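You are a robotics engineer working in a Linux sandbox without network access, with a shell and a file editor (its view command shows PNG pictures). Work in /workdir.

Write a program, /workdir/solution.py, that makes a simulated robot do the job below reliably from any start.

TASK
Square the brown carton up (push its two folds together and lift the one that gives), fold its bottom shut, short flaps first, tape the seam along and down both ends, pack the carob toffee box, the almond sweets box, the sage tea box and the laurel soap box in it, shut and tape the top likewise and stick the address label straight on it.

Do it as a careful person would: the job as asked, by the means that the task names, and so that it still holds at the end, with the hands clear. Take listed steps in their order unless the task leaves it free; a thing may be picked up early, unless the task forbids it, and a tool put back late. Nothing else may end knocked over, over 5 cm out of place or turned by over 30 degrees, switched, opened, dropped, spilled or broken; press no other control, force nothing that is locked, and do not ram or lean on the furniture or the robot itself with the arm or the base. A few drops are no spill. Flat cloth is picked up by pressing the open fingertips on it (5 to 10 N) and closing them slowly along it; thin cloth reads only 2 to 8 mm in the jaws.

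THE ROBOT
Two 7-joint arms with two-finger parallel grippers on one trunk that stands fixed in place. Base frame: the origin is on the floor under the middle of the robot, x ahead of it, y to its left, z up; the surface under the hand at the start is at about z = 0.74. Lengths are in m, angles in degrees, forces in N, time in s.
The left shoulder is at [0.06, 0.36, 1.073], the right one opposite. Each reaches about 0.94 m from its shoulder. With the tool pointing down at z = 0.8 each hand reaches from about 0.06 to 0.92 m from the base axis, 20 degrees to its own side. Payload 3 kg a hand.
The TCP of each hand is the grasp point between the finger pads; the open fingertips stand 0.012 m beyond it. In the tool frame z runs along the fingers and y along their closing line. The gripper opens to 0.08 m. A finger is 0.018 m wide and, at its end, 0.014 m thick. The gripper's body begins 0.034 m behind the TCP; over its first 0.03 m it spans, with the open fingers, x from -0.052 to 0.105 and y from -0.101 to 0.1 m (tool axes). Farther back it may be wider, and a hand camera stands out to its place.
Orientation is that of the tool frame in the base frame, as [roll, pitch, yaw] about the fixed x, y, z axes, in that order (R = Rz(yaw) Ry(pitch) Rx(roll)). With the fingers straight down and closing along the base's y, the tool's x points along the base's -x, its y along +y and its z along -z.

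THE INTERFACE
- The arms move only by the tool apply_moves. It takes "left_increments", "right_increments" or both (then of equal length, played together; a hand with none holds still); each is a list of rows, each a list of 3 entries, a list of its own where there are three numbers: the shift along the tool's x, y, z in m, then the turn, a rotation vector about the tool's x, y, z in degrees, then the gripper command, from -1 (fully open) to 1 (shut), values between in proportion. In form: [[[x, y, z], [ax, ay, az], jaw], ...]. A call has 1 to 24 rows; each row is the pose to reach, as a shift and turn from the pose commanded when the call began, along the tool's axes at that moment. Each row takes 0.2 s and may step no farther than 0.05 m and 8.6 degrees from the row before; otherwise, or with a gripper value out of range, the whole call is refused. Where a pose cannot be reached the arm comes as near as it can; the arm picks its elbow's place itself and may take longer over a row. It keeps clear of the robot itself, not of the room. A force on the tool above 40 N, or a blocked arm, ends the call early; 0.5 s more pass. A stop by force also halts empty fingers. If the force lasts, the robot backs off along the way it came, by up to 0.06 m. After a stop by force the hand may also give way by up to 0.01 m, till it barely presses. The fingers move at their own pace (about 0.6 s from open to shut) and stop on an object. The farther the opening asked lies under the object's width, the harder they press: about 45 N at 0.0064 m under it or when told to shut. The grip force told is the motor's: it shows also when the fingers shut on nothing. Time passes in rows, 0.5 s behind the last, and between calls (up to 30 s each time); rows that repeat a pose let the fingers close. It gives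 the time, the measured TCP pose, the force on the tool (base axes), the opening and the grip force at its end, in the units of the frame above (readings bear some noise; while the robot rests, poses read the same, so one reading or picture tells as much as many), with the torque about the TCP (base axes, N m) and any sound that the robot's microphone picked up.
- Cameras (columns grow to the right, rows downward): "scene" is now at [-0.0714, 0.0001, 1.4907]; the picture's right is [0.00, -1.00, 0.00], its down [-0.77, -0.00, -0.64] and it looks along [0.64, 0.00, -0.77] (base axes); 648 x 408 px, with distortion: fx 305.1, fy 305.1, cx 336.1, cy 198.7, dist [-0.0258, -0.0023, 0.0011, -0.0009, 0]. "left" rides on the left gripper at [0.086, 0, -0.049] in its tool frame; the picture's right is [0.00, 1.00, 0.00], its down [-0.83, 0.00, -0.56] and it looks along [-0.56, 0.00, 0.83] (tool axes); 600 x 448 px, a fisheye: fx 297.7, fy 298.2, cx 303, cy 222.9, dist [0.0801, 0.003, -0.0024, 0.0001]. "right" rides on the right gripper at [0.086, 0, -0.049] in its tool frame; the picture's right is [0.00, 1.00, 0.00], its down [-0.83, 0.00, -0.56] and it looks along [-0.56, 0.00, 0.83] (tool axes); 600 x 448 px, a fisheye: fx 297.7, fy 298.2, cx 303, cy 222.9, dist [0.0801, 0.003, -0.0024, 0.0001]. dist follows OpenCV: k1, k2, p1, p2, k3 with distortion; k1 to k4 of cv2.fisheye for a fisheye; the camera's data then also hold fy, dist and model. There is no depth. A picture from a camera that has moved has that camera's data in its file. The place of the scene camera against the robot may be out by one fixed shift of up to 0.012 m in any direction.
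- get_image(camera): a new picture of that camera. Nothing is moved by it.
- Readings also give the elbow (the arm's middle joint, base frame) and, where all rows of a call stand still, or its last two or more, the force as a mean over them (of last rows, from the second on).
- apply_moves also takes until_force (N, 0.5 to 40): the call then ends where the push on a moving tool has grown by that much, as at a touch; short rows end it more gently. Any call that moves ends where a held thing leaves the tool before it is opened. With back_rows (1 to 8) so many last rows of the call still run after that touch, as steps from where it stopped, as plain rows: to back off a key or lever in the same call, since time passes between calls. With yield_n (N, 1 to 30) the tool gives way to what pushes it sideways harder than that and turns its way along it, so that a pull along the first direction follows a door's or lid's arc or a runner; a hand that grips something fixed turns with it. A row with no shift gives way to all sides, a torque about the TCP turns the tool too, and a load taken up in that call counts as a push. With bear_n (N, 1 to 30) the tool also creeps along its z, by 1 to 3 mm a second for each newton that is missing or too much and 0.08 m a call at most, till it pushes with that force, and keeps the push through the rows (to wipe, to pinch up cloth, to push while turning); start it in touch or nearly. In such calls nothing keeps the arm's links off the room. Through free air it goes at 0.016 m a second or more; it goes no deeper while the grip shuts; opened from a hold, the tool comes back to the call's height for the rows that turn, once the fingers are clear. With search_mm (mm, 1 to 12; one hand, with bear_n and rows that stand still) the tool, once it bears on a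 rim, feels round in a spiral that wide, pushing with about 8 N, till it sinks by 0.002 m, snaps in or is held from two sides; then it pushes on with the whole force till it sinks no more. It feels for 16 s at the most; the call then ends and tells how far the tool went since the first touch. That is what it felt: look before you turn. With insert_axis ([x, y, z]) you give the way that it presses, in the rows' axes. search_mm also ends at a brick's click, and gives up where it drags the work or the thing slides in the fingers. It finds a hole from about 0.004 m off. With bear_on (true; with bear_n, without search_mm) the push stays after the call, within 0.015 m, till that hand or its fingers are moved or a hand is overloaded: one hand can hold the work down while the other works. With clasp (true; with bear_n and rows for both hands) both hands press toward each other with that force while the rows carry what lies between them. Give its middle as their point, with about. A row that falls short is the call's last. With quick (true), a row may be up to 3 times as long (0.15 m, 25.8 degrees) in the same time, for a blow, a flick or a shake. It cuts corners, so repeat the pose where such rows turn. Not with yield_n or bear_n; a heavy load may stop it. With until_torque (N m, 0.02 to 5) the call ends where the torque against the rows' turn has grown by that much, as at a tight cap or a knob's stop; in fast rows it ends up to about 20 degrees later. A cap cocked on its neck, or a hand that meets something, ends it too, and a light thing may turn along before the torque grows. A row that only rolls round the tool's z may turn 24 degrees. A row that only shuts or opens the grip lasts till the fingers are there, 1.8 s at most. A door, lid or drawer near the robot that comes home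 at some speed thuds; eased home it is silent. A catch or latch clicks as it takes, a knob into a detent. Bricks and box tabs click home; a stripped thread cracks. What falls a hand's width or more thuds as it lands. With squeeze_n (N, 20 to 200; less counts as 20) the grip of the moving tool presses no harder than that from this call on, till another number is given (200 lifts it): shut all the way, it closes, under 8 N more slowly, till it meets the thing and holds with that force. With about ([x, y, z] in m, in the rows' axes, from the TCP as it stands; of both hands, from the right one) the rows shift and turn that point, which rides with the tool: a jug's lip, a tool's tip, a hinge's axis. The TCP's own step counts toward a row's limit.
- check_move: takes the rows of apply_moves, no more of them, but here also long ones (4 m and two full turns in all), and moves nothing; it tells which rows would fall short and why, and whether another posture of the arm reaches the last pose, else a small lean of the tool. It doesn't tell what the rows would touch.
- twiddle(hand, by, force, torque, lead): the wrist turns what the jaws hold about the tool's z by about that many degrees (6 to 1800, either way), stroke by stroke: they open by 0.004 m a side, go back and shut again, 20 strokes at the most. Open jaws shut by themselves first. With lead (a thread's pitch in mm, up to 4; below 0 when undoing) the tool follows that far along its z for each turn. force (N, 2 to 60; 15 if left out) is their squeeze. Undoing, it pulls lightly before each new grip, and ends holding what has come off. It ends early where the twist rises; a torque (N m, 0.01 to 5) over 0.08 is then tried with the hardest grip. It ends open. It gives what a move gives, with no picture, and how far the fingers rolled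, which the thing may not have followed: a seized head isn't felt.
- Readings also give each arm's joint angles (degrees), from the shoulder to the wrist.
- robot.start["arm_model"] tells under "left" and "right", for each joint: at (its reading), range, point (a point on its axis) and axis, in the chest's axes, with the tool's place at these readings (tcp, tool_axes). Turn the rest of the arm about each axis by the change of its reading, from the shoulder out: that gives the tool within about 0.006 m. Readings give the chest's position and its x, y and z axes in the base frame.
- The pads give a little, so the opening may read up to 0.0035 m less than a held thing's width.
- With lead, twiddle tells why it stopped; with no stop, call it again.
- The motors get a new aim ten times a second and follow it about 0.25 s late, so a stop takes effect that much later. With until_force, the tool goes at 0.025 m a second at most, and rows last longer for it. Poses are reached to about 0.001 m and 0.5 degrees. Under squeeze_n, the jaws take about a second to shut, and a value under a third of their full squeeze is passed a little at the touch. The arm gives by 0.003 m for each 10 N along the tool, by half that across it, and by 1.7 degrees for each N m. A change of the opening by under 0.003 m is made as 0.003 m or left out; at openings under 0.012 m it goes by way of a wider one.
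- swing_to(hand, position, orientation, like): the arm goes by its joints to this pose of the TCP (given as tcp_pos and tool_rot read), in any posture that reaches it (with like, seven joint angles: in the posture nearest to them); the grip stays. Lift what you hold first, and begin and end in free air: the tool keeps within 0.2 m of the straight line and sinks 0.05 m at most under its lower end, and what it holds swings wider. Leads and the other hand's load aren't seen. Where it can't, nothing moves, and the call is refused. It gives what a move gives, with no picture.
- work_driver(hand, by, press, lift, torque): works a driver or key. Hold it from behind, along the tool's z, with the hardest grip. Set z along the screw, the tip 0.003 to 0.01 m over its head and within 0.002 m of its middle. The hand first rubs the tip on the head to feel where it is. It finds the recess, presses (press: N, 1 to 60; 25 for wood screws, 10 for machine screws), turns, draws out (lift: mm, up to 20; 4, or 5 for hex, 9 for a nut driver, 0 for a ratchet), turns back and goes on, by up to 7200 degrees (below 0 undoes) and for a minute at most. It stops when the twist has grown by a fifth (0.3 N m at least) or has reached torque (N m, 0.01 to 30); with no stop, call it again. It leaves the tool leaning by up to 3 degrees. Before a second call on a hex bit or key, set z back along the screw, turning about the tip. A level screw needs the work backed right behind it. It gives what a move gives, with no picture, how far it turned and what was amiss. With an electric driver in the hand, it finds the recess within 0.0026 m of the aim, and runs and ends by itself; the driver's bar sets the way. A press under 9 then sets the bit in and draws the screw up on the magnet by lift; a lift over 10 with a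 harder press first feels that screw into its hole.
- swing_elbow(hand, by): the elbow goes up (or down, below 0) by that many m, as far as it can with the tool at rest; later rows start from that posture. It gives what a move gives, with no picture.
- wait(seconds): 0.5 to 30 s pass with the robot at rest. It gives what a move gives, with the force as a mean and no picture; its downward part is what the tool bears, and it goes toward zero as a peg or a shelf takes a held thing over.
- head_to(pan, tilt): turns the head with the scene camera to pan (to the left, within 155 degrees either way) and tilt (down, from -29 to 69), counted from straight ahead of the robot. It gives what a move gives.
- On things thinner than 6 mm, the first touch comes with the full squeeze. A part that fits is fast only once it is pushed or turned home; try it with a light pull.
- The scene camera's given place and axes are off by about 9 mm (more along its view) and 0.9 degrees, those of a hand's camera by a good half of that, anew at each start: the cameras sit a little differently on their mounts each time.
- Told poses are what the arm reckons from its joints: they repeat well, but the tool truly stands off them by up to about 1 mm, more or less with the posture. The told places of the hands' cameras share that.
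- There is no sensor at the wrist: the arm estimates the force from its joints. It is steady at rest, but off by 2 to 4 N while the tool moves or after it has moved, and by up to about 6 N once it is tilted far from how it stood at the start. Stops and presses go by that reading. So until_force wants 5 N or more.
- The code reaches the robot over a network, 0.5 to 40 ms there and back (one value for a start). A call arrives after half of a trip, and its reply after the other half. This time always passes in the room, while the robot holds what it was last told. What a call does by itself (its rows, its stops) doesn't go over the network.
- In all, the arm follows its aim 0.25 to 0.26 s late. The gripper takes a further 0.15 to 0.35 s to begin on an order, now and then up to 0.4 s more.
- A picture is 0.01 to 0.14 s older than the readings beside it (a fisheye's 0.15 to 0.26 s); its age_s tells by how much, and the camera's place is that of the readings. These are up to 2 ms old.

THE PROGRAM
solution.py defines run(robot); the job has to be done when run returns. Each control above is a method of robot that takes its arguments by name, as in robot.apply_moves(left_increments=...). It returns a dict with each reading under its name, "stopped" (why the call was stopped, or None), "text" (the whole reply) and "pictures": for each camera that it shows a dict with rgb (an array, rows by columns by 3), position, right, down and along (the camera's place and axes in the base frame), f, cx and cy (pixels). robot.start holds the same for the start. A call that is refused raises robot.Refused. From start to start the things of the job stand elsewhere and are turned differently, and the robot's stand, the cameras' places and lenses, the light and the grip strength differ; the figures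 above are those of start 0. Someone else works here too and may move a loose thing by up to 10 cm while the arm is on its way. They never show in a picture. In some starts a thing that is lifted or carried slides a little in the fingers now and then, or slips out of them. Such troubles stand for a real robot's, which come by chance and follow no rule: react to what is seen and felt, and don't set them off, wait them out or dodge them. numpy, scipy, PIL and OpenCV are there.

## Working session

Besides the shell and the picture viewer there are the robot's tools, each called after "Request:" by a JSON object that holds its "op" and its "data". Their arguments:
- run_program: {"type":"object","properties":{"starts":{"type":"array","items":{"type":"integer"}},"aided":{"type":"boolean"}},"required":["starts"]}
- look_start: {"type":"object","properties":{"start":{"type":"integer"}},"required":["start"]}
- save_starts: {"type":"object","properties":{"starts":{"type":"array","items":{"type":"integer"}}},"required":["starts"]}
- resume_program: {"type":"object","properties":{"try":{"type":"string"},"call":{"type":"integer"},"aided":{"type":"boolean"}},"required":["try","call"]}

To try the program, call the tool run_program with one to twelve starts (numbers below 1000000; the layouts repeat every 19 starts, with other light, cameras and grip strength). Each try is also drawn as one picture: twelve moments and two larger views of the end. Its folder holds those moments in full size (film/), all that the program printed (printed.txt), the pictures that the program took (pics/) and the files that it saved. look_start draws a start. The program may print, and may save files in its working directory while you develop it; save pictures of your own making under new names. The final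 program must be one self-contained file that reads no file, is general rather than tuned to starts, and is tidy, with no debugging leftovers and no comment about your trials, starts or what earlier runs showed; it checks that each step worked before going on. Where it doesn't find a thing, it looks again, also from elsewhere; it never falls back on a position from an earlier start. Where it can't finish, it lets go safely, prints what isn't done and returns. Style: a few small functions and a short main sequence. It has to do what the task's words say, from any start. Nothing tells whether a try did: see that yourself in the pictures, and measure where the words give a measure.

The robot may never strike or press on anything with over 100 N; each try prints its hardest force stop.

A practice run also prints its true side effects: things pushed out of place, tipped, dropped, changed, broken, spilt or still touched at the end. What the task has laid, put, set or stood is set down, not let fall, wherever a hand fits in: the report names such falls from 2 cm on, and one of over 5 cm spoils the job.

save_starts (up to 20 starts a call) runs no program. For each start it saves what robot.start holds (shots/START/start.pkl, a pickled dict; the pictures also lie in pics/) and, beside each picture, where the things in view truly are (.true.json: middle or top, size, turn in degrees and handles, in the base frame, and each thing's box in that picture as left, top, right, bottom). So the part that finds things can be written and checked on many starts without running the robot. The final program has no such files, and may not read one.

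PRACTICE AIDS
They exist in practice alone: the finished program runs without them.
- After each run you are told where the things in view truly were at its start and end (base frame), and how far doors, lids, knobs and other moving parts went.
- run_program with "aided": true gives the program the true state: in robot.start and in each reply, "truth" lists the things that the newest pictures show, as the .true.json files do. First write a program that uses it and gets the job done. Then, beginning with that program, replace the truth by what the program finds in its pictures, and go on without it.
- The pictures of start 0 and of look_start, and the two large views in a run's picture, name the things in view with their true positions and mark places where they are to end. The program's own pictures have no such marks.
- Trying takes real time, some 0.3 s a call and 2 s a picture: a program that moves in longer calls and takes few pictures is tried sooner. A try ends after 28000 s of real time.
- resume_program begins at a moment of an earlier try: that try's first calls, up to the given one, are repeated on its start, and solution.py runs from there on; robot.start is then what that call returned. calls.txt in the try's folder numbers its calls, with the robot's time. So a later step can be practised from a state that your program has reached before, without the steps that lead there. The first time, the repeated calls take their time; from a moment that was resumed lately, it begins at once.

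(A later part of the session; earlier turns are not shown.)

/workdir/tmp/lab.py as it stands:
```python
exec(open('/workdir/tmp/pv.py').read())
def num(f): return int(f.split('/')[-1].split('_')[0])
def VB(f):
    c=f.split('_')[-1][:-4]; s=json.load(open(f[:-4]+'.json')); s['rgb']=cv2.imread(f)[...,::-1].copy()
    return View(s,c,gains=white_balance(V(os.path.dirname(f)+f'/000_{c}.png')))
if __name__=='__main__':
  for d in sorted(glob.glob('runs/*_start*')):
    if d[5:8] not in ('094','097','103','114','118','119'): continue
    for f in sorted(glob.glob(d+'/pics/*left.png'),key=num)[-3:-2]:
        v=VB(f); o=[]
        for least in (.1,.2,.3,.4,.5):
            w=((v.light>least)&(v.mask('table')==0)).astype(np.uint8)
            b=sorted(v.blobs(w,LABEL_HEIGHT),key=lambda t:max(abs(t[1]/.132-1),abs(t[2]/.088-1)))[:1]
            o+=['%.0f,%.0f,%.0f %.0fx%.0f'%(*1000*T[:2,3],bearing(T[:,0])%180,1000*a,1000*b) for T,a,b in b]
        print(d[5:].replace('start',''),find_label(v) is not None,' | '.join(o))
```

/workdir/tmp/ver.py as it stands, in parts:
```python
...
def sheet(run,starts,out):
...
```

Request:
{"op": "run_program", "data": {"starts": [152,153,154,155,156,145,146,166,148,149,150,151]}}

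```text
start 152: the program ran to its end; ended at 974 s after 627 calls; force stops 0; side effects: none; picture: runs/129_start152/film.png
truly, at the start (base frame, m): brown carton middle [0.557, -0.233, 0.742], turned -113.0 degrees; carob toffee box middle [0.452, -0.058, 0.756], turned -88.0 degrees; brown carton inside top [0.52, -0.218, 0.818], turned -113.0 degrees; almond sweets box middle [0.396, 0.173, 0.758], turned 113.0 degrees; sage tea box middle [0.393, 0.041, 0.76], turned 93.0 degrees; laurel soap box middle [0.5, 0.209, 0.755], turned 101.0 degrees; address label middle [0.648, 0.0, 0.815], turned -116.0 degrees; brown carton left top flap middle [0.64, -0.241, 0.748], turned to 0.0 degrees (shut 90.0, open 0.0); brown carton left wall middle [0.567, -0.21, 0.748], turned to 2.0 degrees (shut 90.0, open 0.0); brown carton front top flap middle [0.634, -0.266, 0.742], turned to 0.0 degrees (shut 90.0, open 0.0); brown carton back top flap middle [0.576, -0.404, 0.751], turned to 0.0 degrees (shut 90.0, open 0.0); brown carton back wall middle [0.499, -0.371, 0.751], turned to 178.0 degrees (shut 90.0, open 0.0); brown carton left bottom flap middle [0.493, -0.179, 0.748], turned to 0.0 degrees (shut 90.0, open 0.0); brown carton front bottom flap middle [0.48, -0.2, 0.742], turned to 0.0 degrees (shut 90.0, open 0.0); brown carton back bottom flap middle [0.421, -0.339, 0.751], turned to 0.0 degrees (shut 90.0, open 0.0); label feeder middle [0.671, -0.011, 0.777], turned -116.0 degrees
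truly, at the end (base frame, m): brown carton middle [0.418, -0.148, 0.787], turned 35.0 degrees; address label middle [0.49, -0.238, 0.835], turned 125.0 degrees; red tape gun middle [0.548, -0.635, 0.769], turned -7.0 degrees; brown carton back top flap middle [0.489, -0.239, 0.833], turned to 90.3 degrees (shut 90.0, open 0.0); brown carton left top flap middle [0.412, -0.244, 0.829], turned to 89.9 degrees (shut 90.0, open 0.0); brown carton back wall middle [0.511, -0.27, 0.787], turned to 92.5 degrees (shut 90.0, open 0.0); brown carton left wall middle [0.381, -0.268, 0.787], turned to 87.5 degrees (shut 90.0, open 0.0)
truly, parts that move: brown carton left top flap turns from 90 (shut) to 0 (open) degrees: 0 at the start, 0 to 92 on the way, 89.9 at the end; brown carton left wall turns from 90 (shut) to 0 (open) degrees: 2 at the start, 2 to 133.3 on the way, 87.5 at the end; brown carton front top flap turns from 90 (shut) to 0 (open) degrees: 0 at the start, -63.2 to 90.3 on the way, 90.2 at the end; brown carton back top flap turns from 90 (shut) to 0 (open) degrees: 0 at the start, -66.4 to 90.3 on the way, 90.3 at the end; brown carton back wall turns from 90 (shut) to 0 (open) degrees: 178 at the start, 46.7 to 178 on the way, 92.5 at the end; brown carton left bottom flap turns from 90 (shut) to 0 (open) degrees: 0 at the start, -0.5 to 106.9 on the way, 89.7 at the end; brown carton front bottom flap turns from 90 (shut) to 0 (open) degrees: 0 at the start, -45.6 to 90.3 on the way, 90 at the end; brown carton back bottom flap turns from 90 (shut) to 0 (open) degrees: 0 at the start, -45.9 to 90.3 on the way, 90 at the end

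start 153: the program ran to its end; ended at 1195 s after 748 calls; force stops 0; side effects: none; picture: runs/129_start153/film.png
truly, at the start (base frame, m): brown carton middle [0.614, -0.239, 0.742], turned -81.0 degrees; carob toffee box middle [0.423, -0.016, 0.756], turned -120.0 degrees; brown carton inside top [0.575, -0.245, 0.818], turned -81.0 degrees; almond sweets box middle [0.442, 0.165, 0.758], turned -138.0 degrees; sage tea box middle [0.55, -0.044, 0.76], turned -77.0 degrees; laurel soap box middle [0.436, -0.267, 0.755], turned -50.0 degrees; address label middle [0.669, -0.047, 0.815], turned -91.0 degrees; label feeder middle [0.695, -0.048, 0.777], turned -91.0 degrees; brown carton left bottom flap middle [0.531, -0.227, 0.748], turned to 0.0 degrees (shut 90.0, open 0.0); brown carton front bottom flap middle [0.531, -0.252, 0.742], turned to 0.0 degrees (shut 90.0, open 0.0); brown carton back bottom flap middle [0.555, -0.4, 0.751], turned to 0.0 degrees (shut 90.0, open 0.0); brown carton left wall middle [0.61, -0.214, 0.748], turned to 2.0 degrees (shut 90.0, open 0.0); brown carton back wall middle [0.638, -0.387, 0.751], turned to 178.0 degrees (shut 90.0, open 0.0); brown carton left top flap middle [0.689, -0.201, 0.748], turned to 0.0 degrees (shut 90.0, open 0.0); brown carton front top flap middle [0.697, -0.225, 0.742], turned to 0.0 degrees (shut 90.0, open 0.0); brown carton back top flap middle [0.721, -0.373, 0.751], turned to 0.0 degrees (shut 90.0, open 0.0)
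truly, at the end (base frame, m): brown carton middle [0.376, -0.183, 0.787], turned 45.0 degrees; address label middle [0.461, -0.26, 0.835], turned 135.0 degrees; brown carton back top flap middle [0.461, -0.26, 0.833], turned to 90.2 degrees (shut 90.0, open 0.0); brown carton left top flap middle [0.386, -0.279, 0.829], turned to 89.9 degrees (shut 90.0, open 0.0); red tape gun middle [0.577, -0.597, 0.769], turned -9.0 degrees; brown carton back wall middle [0.488, -0.288, 0.787], turned to 92.5 degrees (shut 90.0, open 0.0); brown carton left wall middle [0.36, -0.307, 0.787], turned to 87.5 degrees (shut 90.0, open 0.0); brown carton front top flap middle [0.403, -0.21, 0.833], turned to 90.2 degrees (shut 90.0, open 0.0); brown carton right top flap middle [0.479, -0.191, 0.829], turned to 89.9 degrees (shut 90.0, open 0.0)
truly, parts that move: brown carton left bottom flap turns from 90 (shut) to 0 (open) degrees: 0 at the start, -0.1 to 107.7 on the way, 89.7 at the end; brown carton front bottom flap turns from 90 (shut) to 0 (open) degrees: 0 at the start, -45.3 to 90.3 on the way, 90 at the end; brown carton back bottom flap turns from 90 (shut) to 0 (open) degrees: 0 at the start, -45.5 to 90.3 on the way, 90 at the end; brown carton left wall turns from 90 (shut) to 0 (open) degrees: 2 at the start, 2 to 133.7 on the way, 87.5 at the end; brown carton back wall turns from 90 (shut) to 0 (open) degrees: 178 at the start, 46.3 to 178 on the way, 92.5 at the end; brown carton left top flap turns from 90 (shut) to 0 (open) degrees: 0 at the start, 0 to 91.7 on the way, 89.9 at the end; brown carton front top flap turns from 90 (shut) to 0 (open) degrees: 0 at the start, -64.7 to 90.3 on the way, 90.2 at the end; brown carton back top flap turns from 90 (shut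) to 0 (open) degrees: 0 at the start, -63.5 to 90.3 on the way, 90.2 at the end
the laurel soap box is not in the hand
a move was stopped (stopped in row 7 (left hand): the held thing left the tool; the commanded pose is now the measured one)
a move was stopped (stopped in row 7 (left hand): the held thing left the tool; the commanded pose is now the measured one)
a move was stopped (stopped in row 7 (left hand): the held thing left the tool; the commanded pose is now the measured one)
a move was stopped (stopped in row 6 (left hand): the held thing left the tool; the commanded pose is now the measured one)

start 154: the program ran to its end; ended at 1054 s after 666 calls; force stops 0; side effects: none; picture: runs/129_start154/film.png
truly, at the start (base frame, m): brown carton middle [0.405, -0.175, 0.742], turned -90.0 degrees; carob toffee box middle [0.333, -0.025, 0.756], turned -179.0 degrees; brown carton inside top [0.365, -0.175, 0.818], turned -90.0 degrees; almond sweets box middle [0.368, 0.108, 0.758], turned 166.0 degrees; sage tea box middle [0.503, -0.034, 0.76], turned -175.0 degrees; laurel soap box middle [0.39, 0.211, 0.755], turned 56.0 degrees; address label middle [0.535, 0.08, 0.815], turned -90.0 degrees; label feeder middle [0.561, 0.08, 0.777], turned -90.0 degrees; brown carton back top flap middle [0.489, -0.325, 0.751], turned to 0.0 degrees (shut 90.0, open 0.0); brown carton front top flap middle [0.489, -0.175, 0.742], turned to 0.0 degrees (shut 90.0, open 0.0); brown carton back wall middle [0.405, -0.325, 0.751], turned to 178.0 degrees (shut 90.0, open 0.0); brown carton left top flap middle [0.485, -0.15, 0.748], turned to 0.0 degrees (shut 90.0, open 0.0); brown carton left wall middle [0.405, -0.15, 0.748], turned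 to 2.0 degrees (shut 90.0, open 0.0); brown carton back bottom flap middle [0.321, -0.325, 0.751], turned to 0.0 degrees (shut 90.0, open 0.0); brown carton front bottom flap middle [0.321, -0.175, 0.742], turned to 0.0 degrees (shut 90.0, open 0.0); brown carton left bottom flap middle [0.325, -0.15, 0.748], turned to 0.0 degrees (shut 90.0, open 0.0)
truly, at the end (base frame, m): brown carton middle [0.394, -0.105, 0.787], turned 41.0 degrees; address label middle [0.471, -0.19, 0.835], turned 131.0 degrees; red tape gun middle [0.446, -0.555, 0.769], turned 11.0 degrees; brown carton back top flap middle [0.474, -0.189, 0.833], turned to 90.3 degrees (shut 90.0, open 0.0); brown carton left top flap middle [0.397, -0.202, 0.829], turned to 89.9 degrees (shut 90.0, open 0.0)
truly, parts that move: brown carton back top flap turns from 90 (shut) to 0 (open) degrees: 0 at the start, -69.8 to 90.3 on the way, 90.3 at the end; brown carton front top flap turns from 90 (shut) to 0 (open) degrees: 0 at the start, -64.8 to 90.3 on the way, 90.3 at the end; brown carton back wall turns from 90 (shut) to 0 (open) degrees: 178 at the start, 45.4 to 178 on the way, 92.5 at the end; brown carton left top flap turns from 90 (shut) to 0 (open) degrees: 0 at the start, 0 to 95.2 on the way, 89.9 at the end; brown carton left wall turns from 90 (shut) to 0 (open) degrees: 2 at the start, 2 to 134.6 on the way, 87.5 at the end; brown carton back bottom flap turns from 90 (shut) to 0 (open) degrees: 0 at the start, -44.8 to 90.3 on the way, 90 at the end; brown carton front bottom flap turns from 90 (shut) to 0 (open) degrees: 0 at the start, -45.5 to 90.3 on the way, 90 at the end; brown carton left bottom flap turns from 90 (shut) to 0 (open) degrees: 0 at the start, -0.2 to 111.4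 on the way, 89.7 at the end

start 155: the program ran to its end; ended at 1089 s after 679 calls; force stops 0; side effects: none; picture: runs/129_start155/film.png
truly, at the start (base frame, m): brown carton middle [0.405, -0.175, 0.742], turned -90.0 degrees; carob toffee box middle [0.282, -0.033, 0.756], turned -5.0 degrees; brown carton inside top [0.365, -0.175, 0.818], turned -90.0 degrees; almond sweets box middle [0.29, 0.152, 0.758], turned -76.0 degrees; sage tea box middle [0.442, 0.012, 0.76], turned -52.0 degrees; laurel soap box middle [0.468, 0.212, 0.755], turned -92.0 degrees; address label middle [0.535, 0.08, 0.815], turned -90.0 degrees; label feeder middle [0.561, 0.08, 0.777], turned -90.0 degrees; brown carton back top flap middle [0.489, -0.325, 0.751], turned to 0.0 degrees (shut 90.0, open 0.0); brown carton back wall middle [0.405, -0.325, 0.751], turned to 178.0 degrees (shut 90.0, open 0.0); brown carton front top flap middle [0.489, -0.175, 0.742], turned to 0.0 degrees (shut 90.0, open 0.0); brown carton left top flap middle [0.485, -0.15, 0.748], turned to 0.0 degrees (shut 90.0, open 0.0); brown carton left wall middle [0.405, -0.15, 0.748], turned to 2.0 degrees (shut 90.0, open 0.0); brown carton back bottom flap middle [0.321, -0.325, 0.751], turned to 0.0 degrees (shut 90.0, open 0.0); leaflet middle [0.809, -0.25, 0.873], turned -90.0 degrees; brown carton front bottom flap middle [0.321, -0.175, 0.742], turned to 0.0 degrees (shut 90.0, open 0.0)
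truly, at the end (base frame, m): brown carton middle [0.415, -0.146, 0.787], turned 38.0 degrees; address label middle [0.491, -0.233, 0.835], turned 128.0 degrees; red tape gun middle [0.447, -0.553, 0.769], turned 11.0 degrees; brown carton back top flap middle [0.49, -0.234, 0.833], turned to 90.3 degrees (shut 90.0, open 0.0); brown carton left top flap middle [0.413, -0.243, 0.829], turned to 89.9 degrees (shut 90.0, open 0.0); brown carton back wall middle [0.513, -0.264, 0.787], turned to 92.5 degrees (shut 90.0, open 0.0); brown carton left wall middle [0.383, -0.267, 0.787], turned to 87.5 degrees (shut 90.0, open 0.0)
truly, parts that move: brown carton back top flap turns from 90 (shut) to 0 (open) degrees: 0 at the start, -66.4 to 90.3 on the way, 90.3 at the end; brown carton back wall turns from 90 (shut) to 0 (open) degrees: 178 at the start, 46 to 178 on the way, 92.5 at the end; brown carton front top flap turns from 90 (shut) to 0 (open) degrees: 0 at the start, -61.3 to 90.3 on the way, 90.3 at the end; brown carton left top flap turns from 90 (shut) to 0 (open) degrees: 0 at the start, 0 to 90.7 on the way, 89.9 at the end; brown carton left wall turns from 90 (shut) to 0 (open) degrees: 2 at the start, 2 to 134 on the way, 87.5 at the end; brown carton back bottom flap turns from 90 (shut) to 0 (open) degrees: 0 at the start, -45.1 to 90.3 on the way, 90 at the end; brown carton front bottom flap turns from 90 (shut) to 0 (open) degrees: 0 at the start, -44.9 to 90.3 on the way, 90 at the end; brown carton left bottom flap turns from 90 (shut) to 0 (open) degrees: 0 at the start, -0.2 to 107.2 on the way, 89.7 at the end

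start 156: the program ran to its end; ended at 1071 s after 684 calls; force stops 0; side effects: none; picture: runs/129_start156/film.png
truly, at the start (base frame, m): brown carton middle [0.405, -0.125, 0.742], turned -90.0 degrees; carob toffee box middle [0.296, 0.278, 0.756], turned 166.0 degrees; brown carton inside top [0.365, -0.125, 0.818], turned -90.0 degrees; almond sweets box middle [0.301, 0.123, 0.758], turned -172.0 degrees; sage tea box middle [0.426, 0.055, 0.76], turned -107.0 degrees; laurel soap box middle [0.419, 0.171, 0.755], turned 22.0 degrees; address label middle [0.535, 0.13, 0.815], turned -90.0 degrees; brown carton back top flap middle [0.489, -0.275, 0.751], turned to 0.0 degrees (shut 90.0, open 0.0); leaflet middle [0.809, -0.2, 0.873], turned -90.0 degrees; label feeder middle [0.561, 0.13, 0.777], turned -90.0 degrees; brown carton back wall middle [0.405, -0.275, 0.751], turned to 178.0 degrees (shut 90.0, open 0.0); brown carton front top flap middle [0.489, -0.125, 0.742], turned to 0.0 degrees (shut 90.0, open 0.0); brown carton left top flap middle [0.485, -0.1, 0.748], turned to 0.0 degrees (shut 90.0, open 0.0); red tape gun middle [0.444, -0.506, 0.769], turned 10.0 degrees; brown carton left wall middle [0.405, -0.1, 0.748], turned to 2.0 degrees (shut 90.0, open 0.0); brown carton back bottom flap middle [0.321, -0.275, 0.751], turned to 0.0 degrees (shut 90.0, open 0.0)
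truly, at the end (base frame, m): brown carton middle [0.371, -0.113, 0.787], turned 46.0 degrees; address label middle [0.457, -0.187, 0.835], turned 135.0 degrees; red tape gun middle [0.449, -0.503, 0.769], turned 10.0 degrees; brown carton left top flap middle [0.383, -0.209, 0.829], turned to 90.0 degrees (shut 90.0, open 0.0); brown carton back top flap middle [0.458, -0.189, 0.833], turned to 90.3 degrees (shut 90.0, open 0.0)
truly, parts that move: brown carton back top flap turns from 90 (shut) to 0 (open) degrees: 0 at the start, -72.4 to 90.3 on the way, 90.3 at the end; brown carton back wall turns from 90 (shut) to 0 (open) degrees: 178 at the start, 46.5 to 178 on the way, 92.5 at the end; brown carton front top flap turns from 90 (shut) to 0 (open) degrees: 0 at the start, -65.7 to 90.3 on the way, 90.3 at the end; brown carton left top flap turns from 90 (shut) to 0 (open) degrees: 0 at the start, 0 to 90.4 on the way, 90 at the end; brown carton left wall turns from 90 (shut) to 0 (open) degrees: 2 at the start, 2 to 133.5 on the way, 87.5 at the end; brown carton back bottom flap turns from 90 (shut) to 0 (open) degrees: 0 at the start, -45.4 to 90.3 on the way, 90 at the end; brown carton front bottom flap turns from 90 (shut) to 0 (open) degrees: 0 at the start, -45.1 to 90.3 on the way, 90 at the end; brown carton left bottom flap turns from 90 (shut) to 0 (open) degrees: 0 at the start, 0 to 107 on the way, 89.7 at the end
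a move was stopped (stopped in row 11 (left hand): the force on the tool changed by as much as was asked; the commanded pose now lies on the row's line, as far along as the tool got)

start 145: the program ran to its end; ended at 1015 s after 652 calls; force stops 0; side effects: none; picture: runs/129_start145/film.png
truly, at the start (base frame, m): brown carton middle [0.587, -0.189, 0.742], turned -70.0 degrees; carob toffee box middle [0.486, 0.011, 0.756], turned -21.0 degrees; brown carton inside top [0.55, -0.202, 0.818], turned -70.0 degrees; almond sweets box middle [0.39, 0.108, 0.758], turned 156.0 degrees; sage tea box middle [0.546, 0.127, 0.76], turned 172.0 degrees; laurel soap box middle [0.657, 0.19, 0.755], turned -46.0 degrees; address label middle [0.684, 0.038, 0.815], turned -104.0 degrees; brown carton back bottom flap middle [0.559, -0.358, 0.751], turned to 0.0 degrees (shut 90.0, open 0.0); brown carton back wall middle [0.638, -0.33, 0.751], turned to 178.0 degrees (shut 90.0, open 0.0); brown carton front bottom flap middle [0.508, -0.217, 0.742], turned to 0.0 degrees (shut 90.0, open 0.0); brown carton left bottom flap middle [0.503, -0.192, 0.748], turned to 0.0 degrees (shut 90.0, open 0.0); brown carton back top flap middle [0.717, -0.302, 0.751], turned to 0.0 degrees (shut 90.0, open 0.0); label feeder middle [0.71, 0.032, 0.777], turned -104.0 degrees; brown carton left wall middle [0.579, -0.165, 0.748], turned to 2.0 degrees (shut 90.0, open 0.0); red tape gun middle [0.638, -0.582, 0.769], turned -11.0 degrees; brown carton front top flap middle [0.666, -0.161, 0.742], turned to 0.0 degrees (shut 90.0, open 0.0)
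truly, at the end (base frame, m): brown carton middle [0.408, -0.095, 0.787], turned 37.0 degrees; address label middle [0.477, -0.186, 0.835], turned 126.0 degrees; red tape gun middle [0.644, -0.582, 0.769], turned -11.0 degrees; brown carton back top flap middle [0.482, -0.183, 0.833], turned to 90.3 degrees (shut 90.0, open 0.0); brown carton left top flap middle [0.405, -0.191, 0.829], turned to 89.9 degrees (shut 90.0, open 0.0)
truly, parts that move: brown carton back bottom flap turns from 90 (shut) to 0 (open) degrees: 0 at the start, -45.6 to 90.3 on the way, 90 at the end; brown carton back wall turns from 90 (shut) to 0 (open) degrees: 178 at the start, 46.4 to 178 on the way, 92.5 at the end; brown carton front bottom flap turns from 90 (shut) to 0 (open) degrees: 0 at the start, -45.3 to 90.3 on the way, 90 at the end; brown carton left bottom flap turns from 90 (shut) to 0 (open) degrees: 0 at the start, -0.3 to 107.1 on the way, 89.7 at the end; brown carton back top flap turns from 90 (shut) to 0 (open) degrees: 0 at the start, -66.6 to 90.3 on the way, 90.3 at the end; brown carton left wall turns from 90 (shut) to 0 (open) degrees: 2 at the start, 2 to 133.6 on the way, 87.5 at the end; brown carton front top flap turns from 90 (shut) to 0 (open) degrees: 0 at the start, -61.4 to 90.3 on the way, 90.3 at the end; brown carton left top flap turns from 90 (shut) to 0 (open) degrees: 0 at the start, 0 to 92.4 on the way, 89.9 at the end
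the almond sweets box is not in the hand

start 146: the program ran to its end; ended at 1074 s after 692 calls; force stops 0; side effects: none; picture: runs/129_start146/film.png
truly, at the start (base frame, m): brown carton middle [0.445, -0.181, 0.742], turned -68.0 degrees; carob toffee box middle [0.333, 0.019, 0.756], turned -92.0 degrees; brown carton inside top [0.408, -0.196, 0.818], turned -68.0 degrees; almond sweets box middle [0.386, 0.112, 0.758], turned -11.0 degrees; sage tea box middle [0.476, 0.089, 0.76], turned -80.0 degrees; laurel soap box middle [0.479, 0.218, 0.755], turned 46.0 degrees; address label middle [0.599, 0.181, 0.815], turned -89.0 degrees; label feeder middle [0.625, 0.181, 0.777], turned -89.0 degrees; brown carton back wall middle [0.501, -0.32, 0.751], turned to 178.0 degrees (shut 90.0, open 0.0); brown carton back bottom flap middle [0.423, -0.351, 0.751], turned to 0.0 degrees (shut 90.0, open 0.0); brown carton left wall middle [0.436, -0.158, 0.748], turned to 2.0 degrees (shut 90.0, open 0.0); brown carton front bottom flap middle [0.367, -0.213, 0.742], turned to 0.0 degrees (shut 90.0, open 0.0); brown carton left bottom flap middle [0.361, -0.188, 0.748], turned to 0.0 degrees (shut 90.0, open 0.0); brown carton back top flap middle [0.579, -0.289, 0.751], turned to 0.0 degrees (shut 90.0, open 0.0); brown carton front top flap middle [0.523, -0.15, 0.742], turned to 0.0 degrees (shut 90.0, open 0.0); brown carton left top flap middle [0.51, -0.128, 0.748], turned to 0.0 degrees (shut 90.0, open 0.0)
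truly, at the end (base frame, m): brown carton middle [0.39, -0.149, 0.787], turned 41.0 degrees; address label middle [0.466, -0.235, 0.835], turned 131.0 degrees; red tape gun middle [0.553, -0.544, 0.769], turned 3.0 degrees; brown carton back top flap middle [0.471, -0.231, 0.833], turned to 90.3 degrees (shut 90.0, open 0.0); brown carton left top flap middle [0.394, -0.245, 0.829], turned to 89.9 degrees (shut 90.0, open 0.0); brown carton back wall middle [0.496, -0.26, 0.787], turned to 92.4 degrees (shut 90.0, open 0.0); brown carton left wall middle [0.366, -0.271, 0.787], turned to 87.6 degrees (shut 90.0, open 0.0)
truly, parts that move: brown carton back wall turns from 90 (shut) to 0 (open) degrees: 178 at the start, 46.4 to 178 on the way, 92.4 at the end; brown carton back bottom flap turns from 90 (shut) to 0 (open) degrees: 0 at the start, -45.7 to 90.3 on the way, 90 at the end; brown carton left wall turns from 90 (shut) to 0 (open) degrees: 2 at the start, 2 to 133.6 on the way, 87.6 at the end; brown carton front bottom flap turns from 90 (shut) to 0 (open) degrees: 0 at the start, -45.9 to 90.3 on the way, 90 at the end; brown carton left bottom flap turns from 90 (shut) to 0 (open) degrees: 0 at the start, -0.5 to 106.6 on the way, 89.7 at the end; brown carton back top flap turns from 90 (shut) to 0 (open) degrees: 0 at the start, -64.1 to 90.3 on the way, 90.3 at the end; brown carton front top flap turns from 90 (shut) to 0 (open) degrees: 0 at the start, -64.8 to 90.3 on the way, 90.3 at the end; brown carton left top flap turns from 90 (shut) to 0 (open) degrees: 0 at the start, 0 to 93.6 on the way, 89.9 at the end

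start 166: the program ran to its end; ended at 1224 s after 778 calls; force stops 0; side effects: none; picture: runs/129_start166/film.png
truly, at the start (base frame, m): brown carton middle [0.35, -0.18, 0.742], turned -91.0 degrees; carob toffee box middle [0.302, -0.003, 0.756], turned 175.0 degrees; brown carton inside top [0.31, -0.179, 0.818], turned -91.0 degrees; almond sweets box middle [0.3, 0.11, 0.758], turned 141.0 degrees; sage tea box middle [0.419, -0.008, 0.76], turned -133.0 degrees; laurel soap box middle [0.436, 0.149, 0.755], turned -95.0 degrees; address label middle [0.547, 0.091, 0.815], turned -108.0 degrees; label feeder middle [0.571, 0.083, 0.777], turned -108.0 degrees; leaflet middle [0.674, -0.242, 0.873], turned -102.0 degrees; brown carton back top flap middle [0.433, -0.33, 0.751], turned to 0.0 degrees (shut 90.0, open 0.0); brown carton front top flap middle [0.434, -0.18, 0.742], turned to 0.0 degrees (shut 90.0, open 0.0); brown carton left top flap middle [0.43, -0.155, 0.748], turned to 0.0 degrees (shut 90.0, open 0.0); brown carton back wall middle [0.349, -0.329, 0.751], turned to 178.0 degrees (shut 90.0, open 0.0); brown carton left wall middle [0.35, -0.154, 0.748], turned to 2.0 degrees (shut 90.0, open 0.0); brown carton back bottom flap middle [0.265, -0.329, 0.751], turned to 0.0 degrees (shut 90.0, open 0.0); brown carton left bottom flap middle [0.27, -0.154, 0.748], turned to 0.0 degrees (shut 90.0, open 0.0)
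truly, at the end (base frame, m): brown carton middle [0.299, -0.044, 0.787], turned 55.0 degrees; address label middle [0.341, -0.06, 0.835], turned 143.0 degrees; red tape gun middle [0.477, -0.646, 0.769], turned 12.0 degrees
truly, parts that move: brown carton back top flap turns from 90 (shut) to 0 (open) degrees: 0 at the start, -70 to 90.3 on the way, 90.3 at the end; brown carton front top flap turns from 90 (shut) to 0 (open) degrees: 0 at the start, -68.7 to 90.3 on the way, 90.3 at the end; brown carton left top flap turns from 90 (shut) to 0 (open) degrees: 0 at the start, 0 to 92.8 on the way, 90 at the end; brown carton back wall turns from 90 (shut) to 0 (open) degrees: 178 at the start, 46.3 to 178 on the way, 92.5 at the end; brown carton left wall turns from 90 (shut) to 0 (open) degrees: 2 at the start, 2 to 133.7 on the way, 87.5 at the end; brown carton back bottom flap turns from 90 (shut) to 0 (open) degrees: 0 at the start, -45.6 to 90.3 on the way, 90 at the end; brown carton left bottom flap turns from 90 (shut) to 0 (open) degrees: 0 at the start, -0.1 to 108.4 on the way, 89.7 at the end; brown carton front bottom flap turns from 90 (shut) to 0 (open) degrees: 0 at the start, -45.1 to 90.3 on the way, 90 at the end
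the tape gun does not meet the carton

start 148: the program ran to its end; ended at 1015 s after 653 calls; force stops 0; side effects: none; picture: runs/129_start148/film.png
truly, at the start (base frame, m): brown carton middle [0.39, -0.27, 0.742], turned -105.0 degrees; carob toffee box middle [0.43, 0.043, 0.756], turned 35.0 degrees; brown carton inside top [0.351, -0.26, 0.818], turned -105.0 degrees; almond sweets box middle [0.3, 0.066, 0.758], turned -98.0 degrees; sage tea box middle [0.474, 0.188, 0.76], turned -8.0 degrees; laurel soap box middle [0.409, -0.061, 0.755], turned 44.0 degrees; address label middle [0.586, -0.063, 0.815], turned -90.0 degrees; brown carton back top flap middle [0.432, -0.437, 0.751], turned to 0.0 degrees (shut 90.0, open 0.0); brown carton front top flap middle [0.47, -0.292, 0.742], turned to 0.0 degrees (shut 90.0, open 0.0); brown carton left top flap middle [0.473, -0.267, 0.748], turned to 0.0 degrees (shut 90.0, open 0.0); brown carton back wall middle [0.351, -0.415, 0.751], turned to 178.0 degrees (shut 90.0, open 0.0); label feeder middle [0.612, -0.063, 0.777], turned -90.0 degrees; brown carton left wall middle [0.396, -0.246, 0.748], turned to 2.0 degrees (shut 90.0, open 0.0); brown carton back bottom flap middle [0.27, -0.393, 0.751], turned to 0.0 degrees (shut 90.0, open 0.0); brown carton front bottom flap middle [0.309, -0.248, 0.742], turned to 0.0 degrees (shut 90.0, open 0.0); brown carton left bottom flap middle [0.319, -0.225, 0.748], turned to 0.0 degrees (shut 90.0, open 0.0)
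truly, at the end (base frame, m): brown carton middle [0.405, -0.218, 0.787], turned 38.0 degrees; address label middle [0.483, -0.301, 0.835], turned 129.0 degrees; brown carton back top flap middle [0.481, -0.304, 0.833], turned to 90.3 degrees (shut 90.0, open 0.0); brown carton left top flap middle [0.404, -0.314, 0.829], turned to 89.9 degrees (shut 90.0, open 0.0); red tape gun middle [0.527, -0.623, 0.769], turned 24.0 degrees; brown carton back wall middle [0.505, -0.334, 0.787], turned to 92.3 degrees (shut 90.0, open 0.0); brown carton left wall middle [0.375, -0.339, 0.787], turned to 87.7 degrees (shut 90.0, open 0.0); brown carton front top flap middle [0.428, -0.248, 0.833], turned to 90.2 degrees (shut 90.0, open 0.0); brown carton right top flap middle [0.505, -0.238, 0.829], turned to 89.9 degrees (shut 90.0, open 0.0)
truly, parts that move: brown carton back top flap turns from 90 (shut) to 0 (open) degrees: 0 at the start, -62.4 to 90.3 on the way, 90.3 at the end; brown carton front top flap turns from 90 (shut) to 0 (open) degrees: 0 at the start, -66.9 to 90.3 on the way, 90.2 at the end; brown carton left top flap turns from 90 (shut) to 0 (open) degrees: 0 at the start, 0 to 91.8 on the way, 89.9 at the end; brown carton back wall turns from 90 (shut) to 0 (open) degrees: 178 at the start, 45.4 to 178 on the way, 92.3 at the end; brown carton left wall turns from 90 (shut) to 0 (open) degrees: 2 at the start, 2 to 134.6 on the way, 87.7 at the end; brown carton back bottom flap turns from 90 (shut) to 0 (open) degrees: 0 at the start, -45.6 to 90.3 on the way, 90 at the end; brown carton front bottom flap turns from 90 (shut) to 0 (open) degrees: 0 at the start, -44.8 to 90.3 on the way, 90 at the end; brown carton left bottom flap turns from 90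 (shut) to 0 (open) degrees: 0 at the start, -0.1 to 106.9 on the way, 89.7 at the end
a move was stopped (stopped in row 6 (right hand): the held thing left the tool; the commanded pose is now the measured one)

start 149: the program ran to its end; ended at 1027 s after 663 calls; force stops 0; side effects: none; picture: runs/129_start149/film.png
truly, at the start (base frame, m): carob toffee box middle [0.34, 0.122, 0.756], turned -115.0 degrees; brown carton inside top [0.434, -0.219, 0.818], turned 21.0 degrees; almond sweets box middle [0.371, 0.275, 0.758], turned -60.0 degrees; sage tea box middle [0.534, 0.132, 0.76], turned -4.0 degrees; laurel soap box middle [0.437, 0.084, 0.755], turned 119.0 degrees; address label middle [0.493, 0.287, 0.815], turned -57.0 degrees; brown carton back bottom flap middle [0.59, -0.207, 0.751], turned to 0.0 degrees (shut 90.0, open 0.0); label feeder middle [0.515, 0.301, 0.777], turned -57.0 degrees; leaflet middle [0.766, -0.085, 0.873], turned -72.0 degrees; brown carton back wall middle [0.56, -0.128, 0.751], turned to 178.0 degrees (shut 90.0, open 0.0); brown carton front bottom flap middle [0.45, -0.26, 0.742], turned to 0.0 degrees (shut 90.0, open 0.0); red tape gun middle [0.6, -0.467, 0.769], turned -8.0 degrees; brown carton left bottom flap middle [0.425, -0.266, 0.748], turned to 0.0 degrees (shut 90.0, open 0.0); brown carton left wall middle [0.396, -0.191, 0.748], turned to 2.0 degrees (shut 90.0, open 0.0); brown carton back top flap middle [0.53, -0.05, 0.751], turned to 0.0 degrees (shut 90.0, open 0.0); brown carton front top flap middle [0.39, -0.104, 0.742], turned to 0.0 degrees (shut 90.0, open 0.0)
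truly, at the end (base frame, m): brown carton middle [0.35, -0.133, 0.787], turned 50.0 degrees; address label middle [0.444, -0.204, 0.835], turned 140.0 degrees; red tape gun middle [0.603, -0.469, 0.769], turned -6.0 degrees; label feeder middle [0.515, 0.301, 0.777], turned -57.0 degrees; brown carton left top flap middle [0.368, -0.228, 0.829], turned to 89.9 degrees (shut 90.0, open 0.0); brown carton back top flap middle [0.442, -0.203, 0.833], turned to 90.3 degrees (shut 90.0, open 0.0)
truly, parts that move: brown carton back bottom flap turns from 90 (shut) to 0 (open) degrees: 0 at the start, -45.5 to 90.3 on the way, 90 at the end; brown carton back wall turns from 90 (shut) to 0 (open) degrees: 178 at the start, 46.2 to 178 on the way, 92.5 at the end; brown carton front bottom flap turns from 90 (shut) to 0 (open) degrees: 0 at the start, -44.9 to 90.3 on the way, 90.1 at the end; brown carton left bottom flap turns from 90 (shut) to 0 (open) degrees: 0 at the start, -0.2 to 106.1 on the way, 89.7 at the end; brown carton left wall turns from 90 (shut) to 0 (open) degrees: 2 at the start, 2 to 133.8 on the way, 87.5 at the end; brown carton back top flap turns from 90 (shut) to 0 (open) degrees: 0 at the start, -77.3 to 90.3 on the way, 90.3 at the end; brown carton front top flap turns from 90 (shut) to 0 (open) degrees: 0 at the start, -73.8 to 90.3 on the way, 90.2 at the end; brown carton left top flap turns from 90 (shut) to 0 (open) degrees: 0 at the start, 0 to 92.9 on the way, 89.9 at the end

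start 150: the program ran to its end; ended at 1057 s after 678 calls; force stops 0; side effects: none; picture: runs/129_start150/film.png
truly, at the start (base frame, m): brown carton middle [0.445, -0.275, 0.742], turned -10.0 degrees; carob toffee box middle [0.316, -0.119, 0.756], turned -73.0 degrees; brown carton inside top [0.439, -0.314, 0.818], turned -10.0 degrees; almond sweets box middle [0.314, 0.08, 0.758], turned -41.0 degrees; sage tea box middle [0.409, -0.029, 0.76], turned -81.0 degrees; laurel soap box middle [0.425, 0.098, 0.755], turned 120.0 degrees; address label middle [0.558, -0.043, 0.815], turned -103.0 degrees; label feeder middle [0.583, -0.049, 0.777], turned -103.0 degrees; brown carton left bottom flap middle [0.407, -0.35, 0.748], turned to 0.0 degrees (shut 90.0, open 0.0); brown carton front bottom flap middle [0.431, -0.358, 0.742], turned to 0.0 degrees (shut 90.0, open 0.0); brown carton left wall middle [0.421, -0.271, 0.748], turned to 2.0 degrees (shut 90.0, open 0.0); brown carton left top flap middle [0.434, -0.192, 0.748], turned to 0.0 degrees (shut 90.0, open 0.0); brown carton back top flap middle [0.607, -0.218, 0.751], turned to 0.0 degrees (shut 90.0, open 0.0); brown carton front top flap middle [0.46, -0.193, 0.742], turned to 0.0 degrees (shut 90.0, open 0.0); brown carton back bottom flap middle [0.579, -0.383, 0.751], turned to 0.0 degrees (shut 90.0, open 0.0); brown carton back wall middle [0.593, -0.301, 0.751], turned to 178.0 degrees (shut 90.0, open 0.0)
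truly, at the end (base frame, m): brown carton middle [0.384, -0.223, 0.787], turned 42.0 degrees; address label middle [0.467, -0.304, 0.835], turned 132.0 degrees; brown carton back top flap middle [0.466, -0.304, 0.833], turned to 90.2 degrees (shut 90.0, open 0.0); brown carton left top flap middle [0.39, -0.32, 0.829], turned to 89.9 degrees (shut 90.0, open 0.0); red tape gun middle [0.518, -0.633, 0.769], turned 12.0 degrees; brown carton back wall middle [0.492, -0.332, 0.787], turned to 92.5 degrees (shut 90.0, open 0.0); brown carton left wall middle [0.363, -0.347, 0.787], turned to 87.5 degrees (shut 90.0, open 0.0); brown carton front top flap middle [0.409, -0.252, 0.833], turned to 90.2 degrees (shut 90.0, open 0.0); brown carton right top flap middle [0.486, -0.236, 0.829], turned to 89.9 degrees (shut 90.0, open 0.0)
truly, parts that move: brown carton left bottom flap turns from 90 (shut) to 0 (open) degrees: 0 at the start, 0 to 105.6 on the way, 89.7 at the end; brown carton front bottom flap turns from 90 (shut) to 0 (open) degrees: 0 at the start, -45.5 to 90.2 on the way, 90 at the end; brown carton left wall turns from 90 (shut) to 0 (open) degrees: 2 at the start, 2 to 134.1 on the way, 87.5 at the end; brown carton left top flap turns from 90 (shut) to 0 (open) degrees: 0 at the start, 0 to 91.3 on the way, 89.9 at the end; brown carton back top flap turns from 90 (shut) to 0 (open) degrees: 0 at the start, -63.9 to 90.3 on the way, 90.2 at the end; brown carton front top flap turns from 90 (shut) to 0 (open) degrees: 0 at the start, -60.1 to 90.3 on the way, 90.2 at the end; brown carton back bottom flap turns from 90 (shut) to 0 (open) degrees: 0 at the start, -45.1 to 90.4 on the way, 90 at the end; brown carton back wall turns from 90 (shut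) to 0 (open) degrees: 178 at the start, 45.9 to 178 on the way, 92.5 at the end
a move was stopped (stopped in row 3 (left hand): the held thing left the tool; the commanded pose is now the measured one)
a move was stopped (stopped in row 5 (left hand): the held thing left the tool; the commanded pose is now the measured one)

start 151: the program ran to its end; ended at 712 s after 461 calls; force stops 0; side effects: none; picture: runs/129_start151/film.png
truly, at the start (base frame, m): brown carton middle [0.532, -0.261, 0.742], turned -42.0 degrees; carob toffee box middle [0.454, -0.063, 0.756], turned -156.0 degrees; brown carton inside top [0.506, -0.29, 0.818], turned -42.0 degrees; almond sweets box middle [0.413, 0.045, 0.758], turned 173.0 degrees; sage tea box middle [0.566, -0.042, 0.76], turned -150.0 degrees; laurel soap box middle [0.522, 0.07, 0.755], turned -30.0 degrees; address label middle [0.695, 0.067, 0.815], turned -116.0 degrees; brown carton back bottom flap middle [0.587, -0.424, 0.751], turned to 0.0 degrees (shut 90.0, open 0.0); red tape gun middle [0.55, -0.567, 0.769], turned 8.0 degrees; brown carton front bottom flap middle [0.476, -0.323, 0.742], turned to 0.0 degrees (shut 90.0, open 0.0); label feeder middle [0.718, 0.055, 0.777], turned -116.0 degrees; brown carton left bottom flap middle [0.46, -0.303, 0.748], turned to 0.0 degrees (shut 90.0, open 0.0); brown carton back wall middle [0.643, -0.362, 0.751], turned to 178.0 degrees (shut 90.0, open 0.0); brown carton left wall middle [0.514, -0.244, 0.748], turned to 2.0 degrees (shut 90.0, open 0.0); brown carton back top flap middle [0.7, -0.3, 0.751], turned to 0.0 degrees (shut 90.0, open 0.0); brown carton left top flap middle [0.568, -0.185, 0.748], turned to 0.0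 degrees (shut 90.0, open 0.0)
truly, at the end (base frame, m): brown carton middle [0.418, -0.083, 0.861], turned -142.0 degrees; carob toffee box middle [0.599, 0.239, 0.756], turned 180.0 degrees; almond sweets box middle [0.458, 0.239, 0.758], turned 0.0 degrees; sage tea box middle [0.461, 0.36, 0.76], turned -180.0 degrees; laurel soap box middle [0.541, 0.12, 0.755], turned 0.0 degrees; address label middle [0.695, 0.067, 0.815], turned -116.0 degrees; brown carton back bottom flap middle [0.489, -0.185, 0.932], turned to 49.1 degrees (shut 90.0, open 0.0); red tape gun middle [0.515, -0.329, 0.786], turned 50.0 degrees; brown carton right bottom flap middle [0.413, -0.186, 0.904], turned to 88.6 degrees (shut 90.0, open 0.0); brown carton back wall middle [0.507, -0.208, 0.861], turned to 92.3 degrees (shut 90.0, open 0.0); brown carton right wall middle [0.382, -0.208, 0.861], turned to 87.7 degrees (shut 90.0, open 0.0)
truly, parts that move: brown carton back bottom flap turns from 90 (shut) to 0 (open) degrees: 0 at the start, -45.4 to 90.2 on the way, 49.1 at the end; brown carton front bottom flap turns from 90 (shut) to 0 (open) degrees: 0 at the start, -45 to 90.2 on the way, 42 at the end; brown carton left bottom flap turns from 90 (shut) to 0 (open) degrees: 0 at the start, 0 to 108.5 on the way, 88.4 at the end; brown carton back wall turns from 90 (shut) to 0 (open) degrees: 178 at the start, 46.5 to 178 on the way, 92.3 at the end; brown carton left wall turns from 90 (shut) to 0 (open) degrees: 2 at the start, 2 to 133.5 on the way, 87.7 at the end; brown carton back top flap turns from 90 (shut) to 0 (open) degrees: 0 at the start, -0.2 to 6.4 on the way, 1.8 at the end; brown carton left top flap turns from 90 (shut) to 0 (open) degrees: 0 at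 the start, 0 to 0.4 on the way, 0.4 at the end; brown carton front top flap turns from 90 (shut) to 0 (open) degrees: 0 at the start, -1.8 to 2.1 on the way, 0.4 at the end
a move was stopped (stopped in row 7 (left hand): the held thing left the tool; the commanded pose is now the measured one)
a move was stopped (stopped in row 11 (left hand): the force on the tool changed by as much as was asked; the commanded pose now lies on the row's line, as far along as the tool got)
the tape gun has slid in the hand
the tape gun cannot be laid the right way up
the tape gun cannot be laid the right way up
the tape gun cannot be laid the right way up
the tape gun cannot be laid the right way up
the tape gun cannot be laid the right way up
the tape gun cannot be laid the right way up
Not done: tape, return gun, turn over, splay, pack, recentre, fold short flaps, fold long flaps, tape, stow gun, stick label, inspect label
```

```bash
cd /workdir && cat tmp/ver.py && ls runs | tail -30 && cmp solution.py tmp/final_129.py && echo same
```

```text
exec(open('/workdir/tmp/lab.py').read().split("if __name__")[0])
END={133:(.403,-.159,43),134:(.407,-.195,37),135:(.385,-.12,43),136:(.371,-.17,46),137:(.37,-.111,45),138:(.421,-.082,35),139:(.44,-.169,30),140:(.417,-.088,34),141:(.398,-.103,40),142:(.409,-.028,42),143:(.411,-.115,37),144:(.417,-.125,35)}
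def crop(f,p,size,txt):
    v=V(f); i=cv2.imread(f); c=v.pixels(p); r=int(v.lens[0,0]*size/np.linalg.norm(v.pose[:3,3]-p))
    i=cv2.resize(cv2.getRectSubPix(i,(2*r,2*r),tuple(map(float,c))),(290,290),interpolation=cv2.INTER_CUBIC)
    cv2.putText(i,txt+' '+f.split('/')[-1][:5],(2,13),0,.48,(0,0,255),1); return i
def sheet(run,starts,out):
    rows=[]
    for s in starts:
        x,y,a=END[s]; C=level(x,y,.787,a)@pose(-.0765*Y); mid=C[:3,3]
        fs=sorted(glob.glob(f'runs/{run}_start{s}/pics/*.png'),key=num); sc=[f for f in fs if 'scene' in f]
        dbl=[b for a_,b in zip(sc,sc[1:]) if num(b)==num(a_)+1 and num(b)>100]
        eye=lambda f:np.array(json.load(open(f[:-4]+'.json'))['position'])
        mids=[f for f in fs if num(dbl[0])<num(f)<num(dbl[-1]) and 'scene' not in f]
        def boxes(f):
            v=VB(f); g=placed(C,[[u,w,.025] for u in np.linspace(-.09,.09,40) for w in np.linspace(-.06,.06,30)]); return min(v.sample(v.mask(n),g).sum() for n in ('laurel soap box','almond sweets box'))*(eye(f)[2]-.8)/np.linalg.norm(eye(f)-mid)
        trip=[f for f in mids if 'left' in f and f.replace('%03d_left'%num(f),'%03d_right'%(num(f)+1)) in fs]
        cand=[g for f in trip[-6:] for g in (f,f.replace('%03d_left'%num(f),'%03d_right'%(num(f)+1)))]
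        late=[f for f in fs if num(f)>=num(dbl[-1])-2]
        row=[crop(dbl[0],mid+.09*Z,.16,f'{s} bottom'),crop(max(cand,key=boxes),mid+.02*Z,.14,'inside'),crop(sc[-1],mid,.15,'end')]
        for sg in (1,-1):
            p=placed(C,[sg*.1,0,0]); n=sg*C[:3,0]
            def good(f):
                j=json.load(open(f[:-4]+'.json')); d=unit(p-j['position']); return -d@n if d@j['along']>.78 else -2
            row.append(crop(max(late+mids[-24:],key=lambda f:good(f)-.35*(f not in late)),p,.11,'wall%d'%sg))
        row.append(crop(fs[-1],mid,.16,'last'))
        rows.append(np.hstack(row))
    cv2.imwrite(out,np.vstack(rows))
if __name__=='__main__':
    k=int(sys.argv[1]); sheet('124',list(END)[6*k:6*k+6],f'tmp/v{k}.jpg')
124_start137
124_start138
124_start139
124_start140
124_start141
124_start142
124_start143
124_start144
125_start121
126_start1
126_start3
126_start7
126_start9
127_start3
127_start7
127_start9
128_start2
128_start4
129_start145
129_start146
129_start148
129_start149
129_start150
129_start151
129_start152
129_start153
129_start154
129_start155
129_start156
129_start166
same
```

```bash
cd /workdir && python3 - <<'E'
import re
s=open('tmp/ver.py').read()
s=re.sub(r"END=\{.*\}\n","END={152:(.418,-.148,35),153:(.376,-.183,45),154:(.394,-.105,41),155:(.415,-.146,38),156:(.371,-.113,46),145:(.408,-.095,37),146:(.39,-.149,41),166:(.299,-.044,55),148:(.405,-.218,38),149:(.35,-.133,50),150:(.384,-.223,42)}\n",s)
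s=s.replace("sheet('124'","sheet('129'")
open('tmp/ver.py','w').write(s)
E
export OMP_NUM_THREADS=1; (python3 tmp/ver.py 0 &) ; python3 tmp/ver.py 1; sleep 3; ls -la tmp/v0.jpg tmp/v1.jpg; cat runs/129_start151/printed.txt | tail -30; cat runs/129_start166/printed.txt
```

```text
-rw-r--r-- 1 agent agent 681805 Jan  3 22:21 tmp/v0.jpg
-rw-r--r-- 1 agent agent 601892 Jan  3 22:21 tmp/v1.jpg
a move was stopped (stopped in row 7 (left hand): the held thing left the tool; the commanded pose is now the measured one)
a move was stopped (stopped in row 11 (left hand): the force on the tool changed by as much as was asked; the commanded pose now lies on the row's line, as far along as the tool got)
the tape gun has slid in the hand
the tape gun cannot be laid the right way up
the tape gun cannot be laid the right way up
the tape gun cannot be laid the right way up
the tape gun cannot be laid the right way up
the tape gun cannot be laid the right way up
the tape gun cannot be laid the right way up
Not done: tape, return gun, turn over, splay, pack, recentre, fold short flaps, fold long flaps, tape, stow gun, stick label, inspect label
the tape gun does not meet the carton
```

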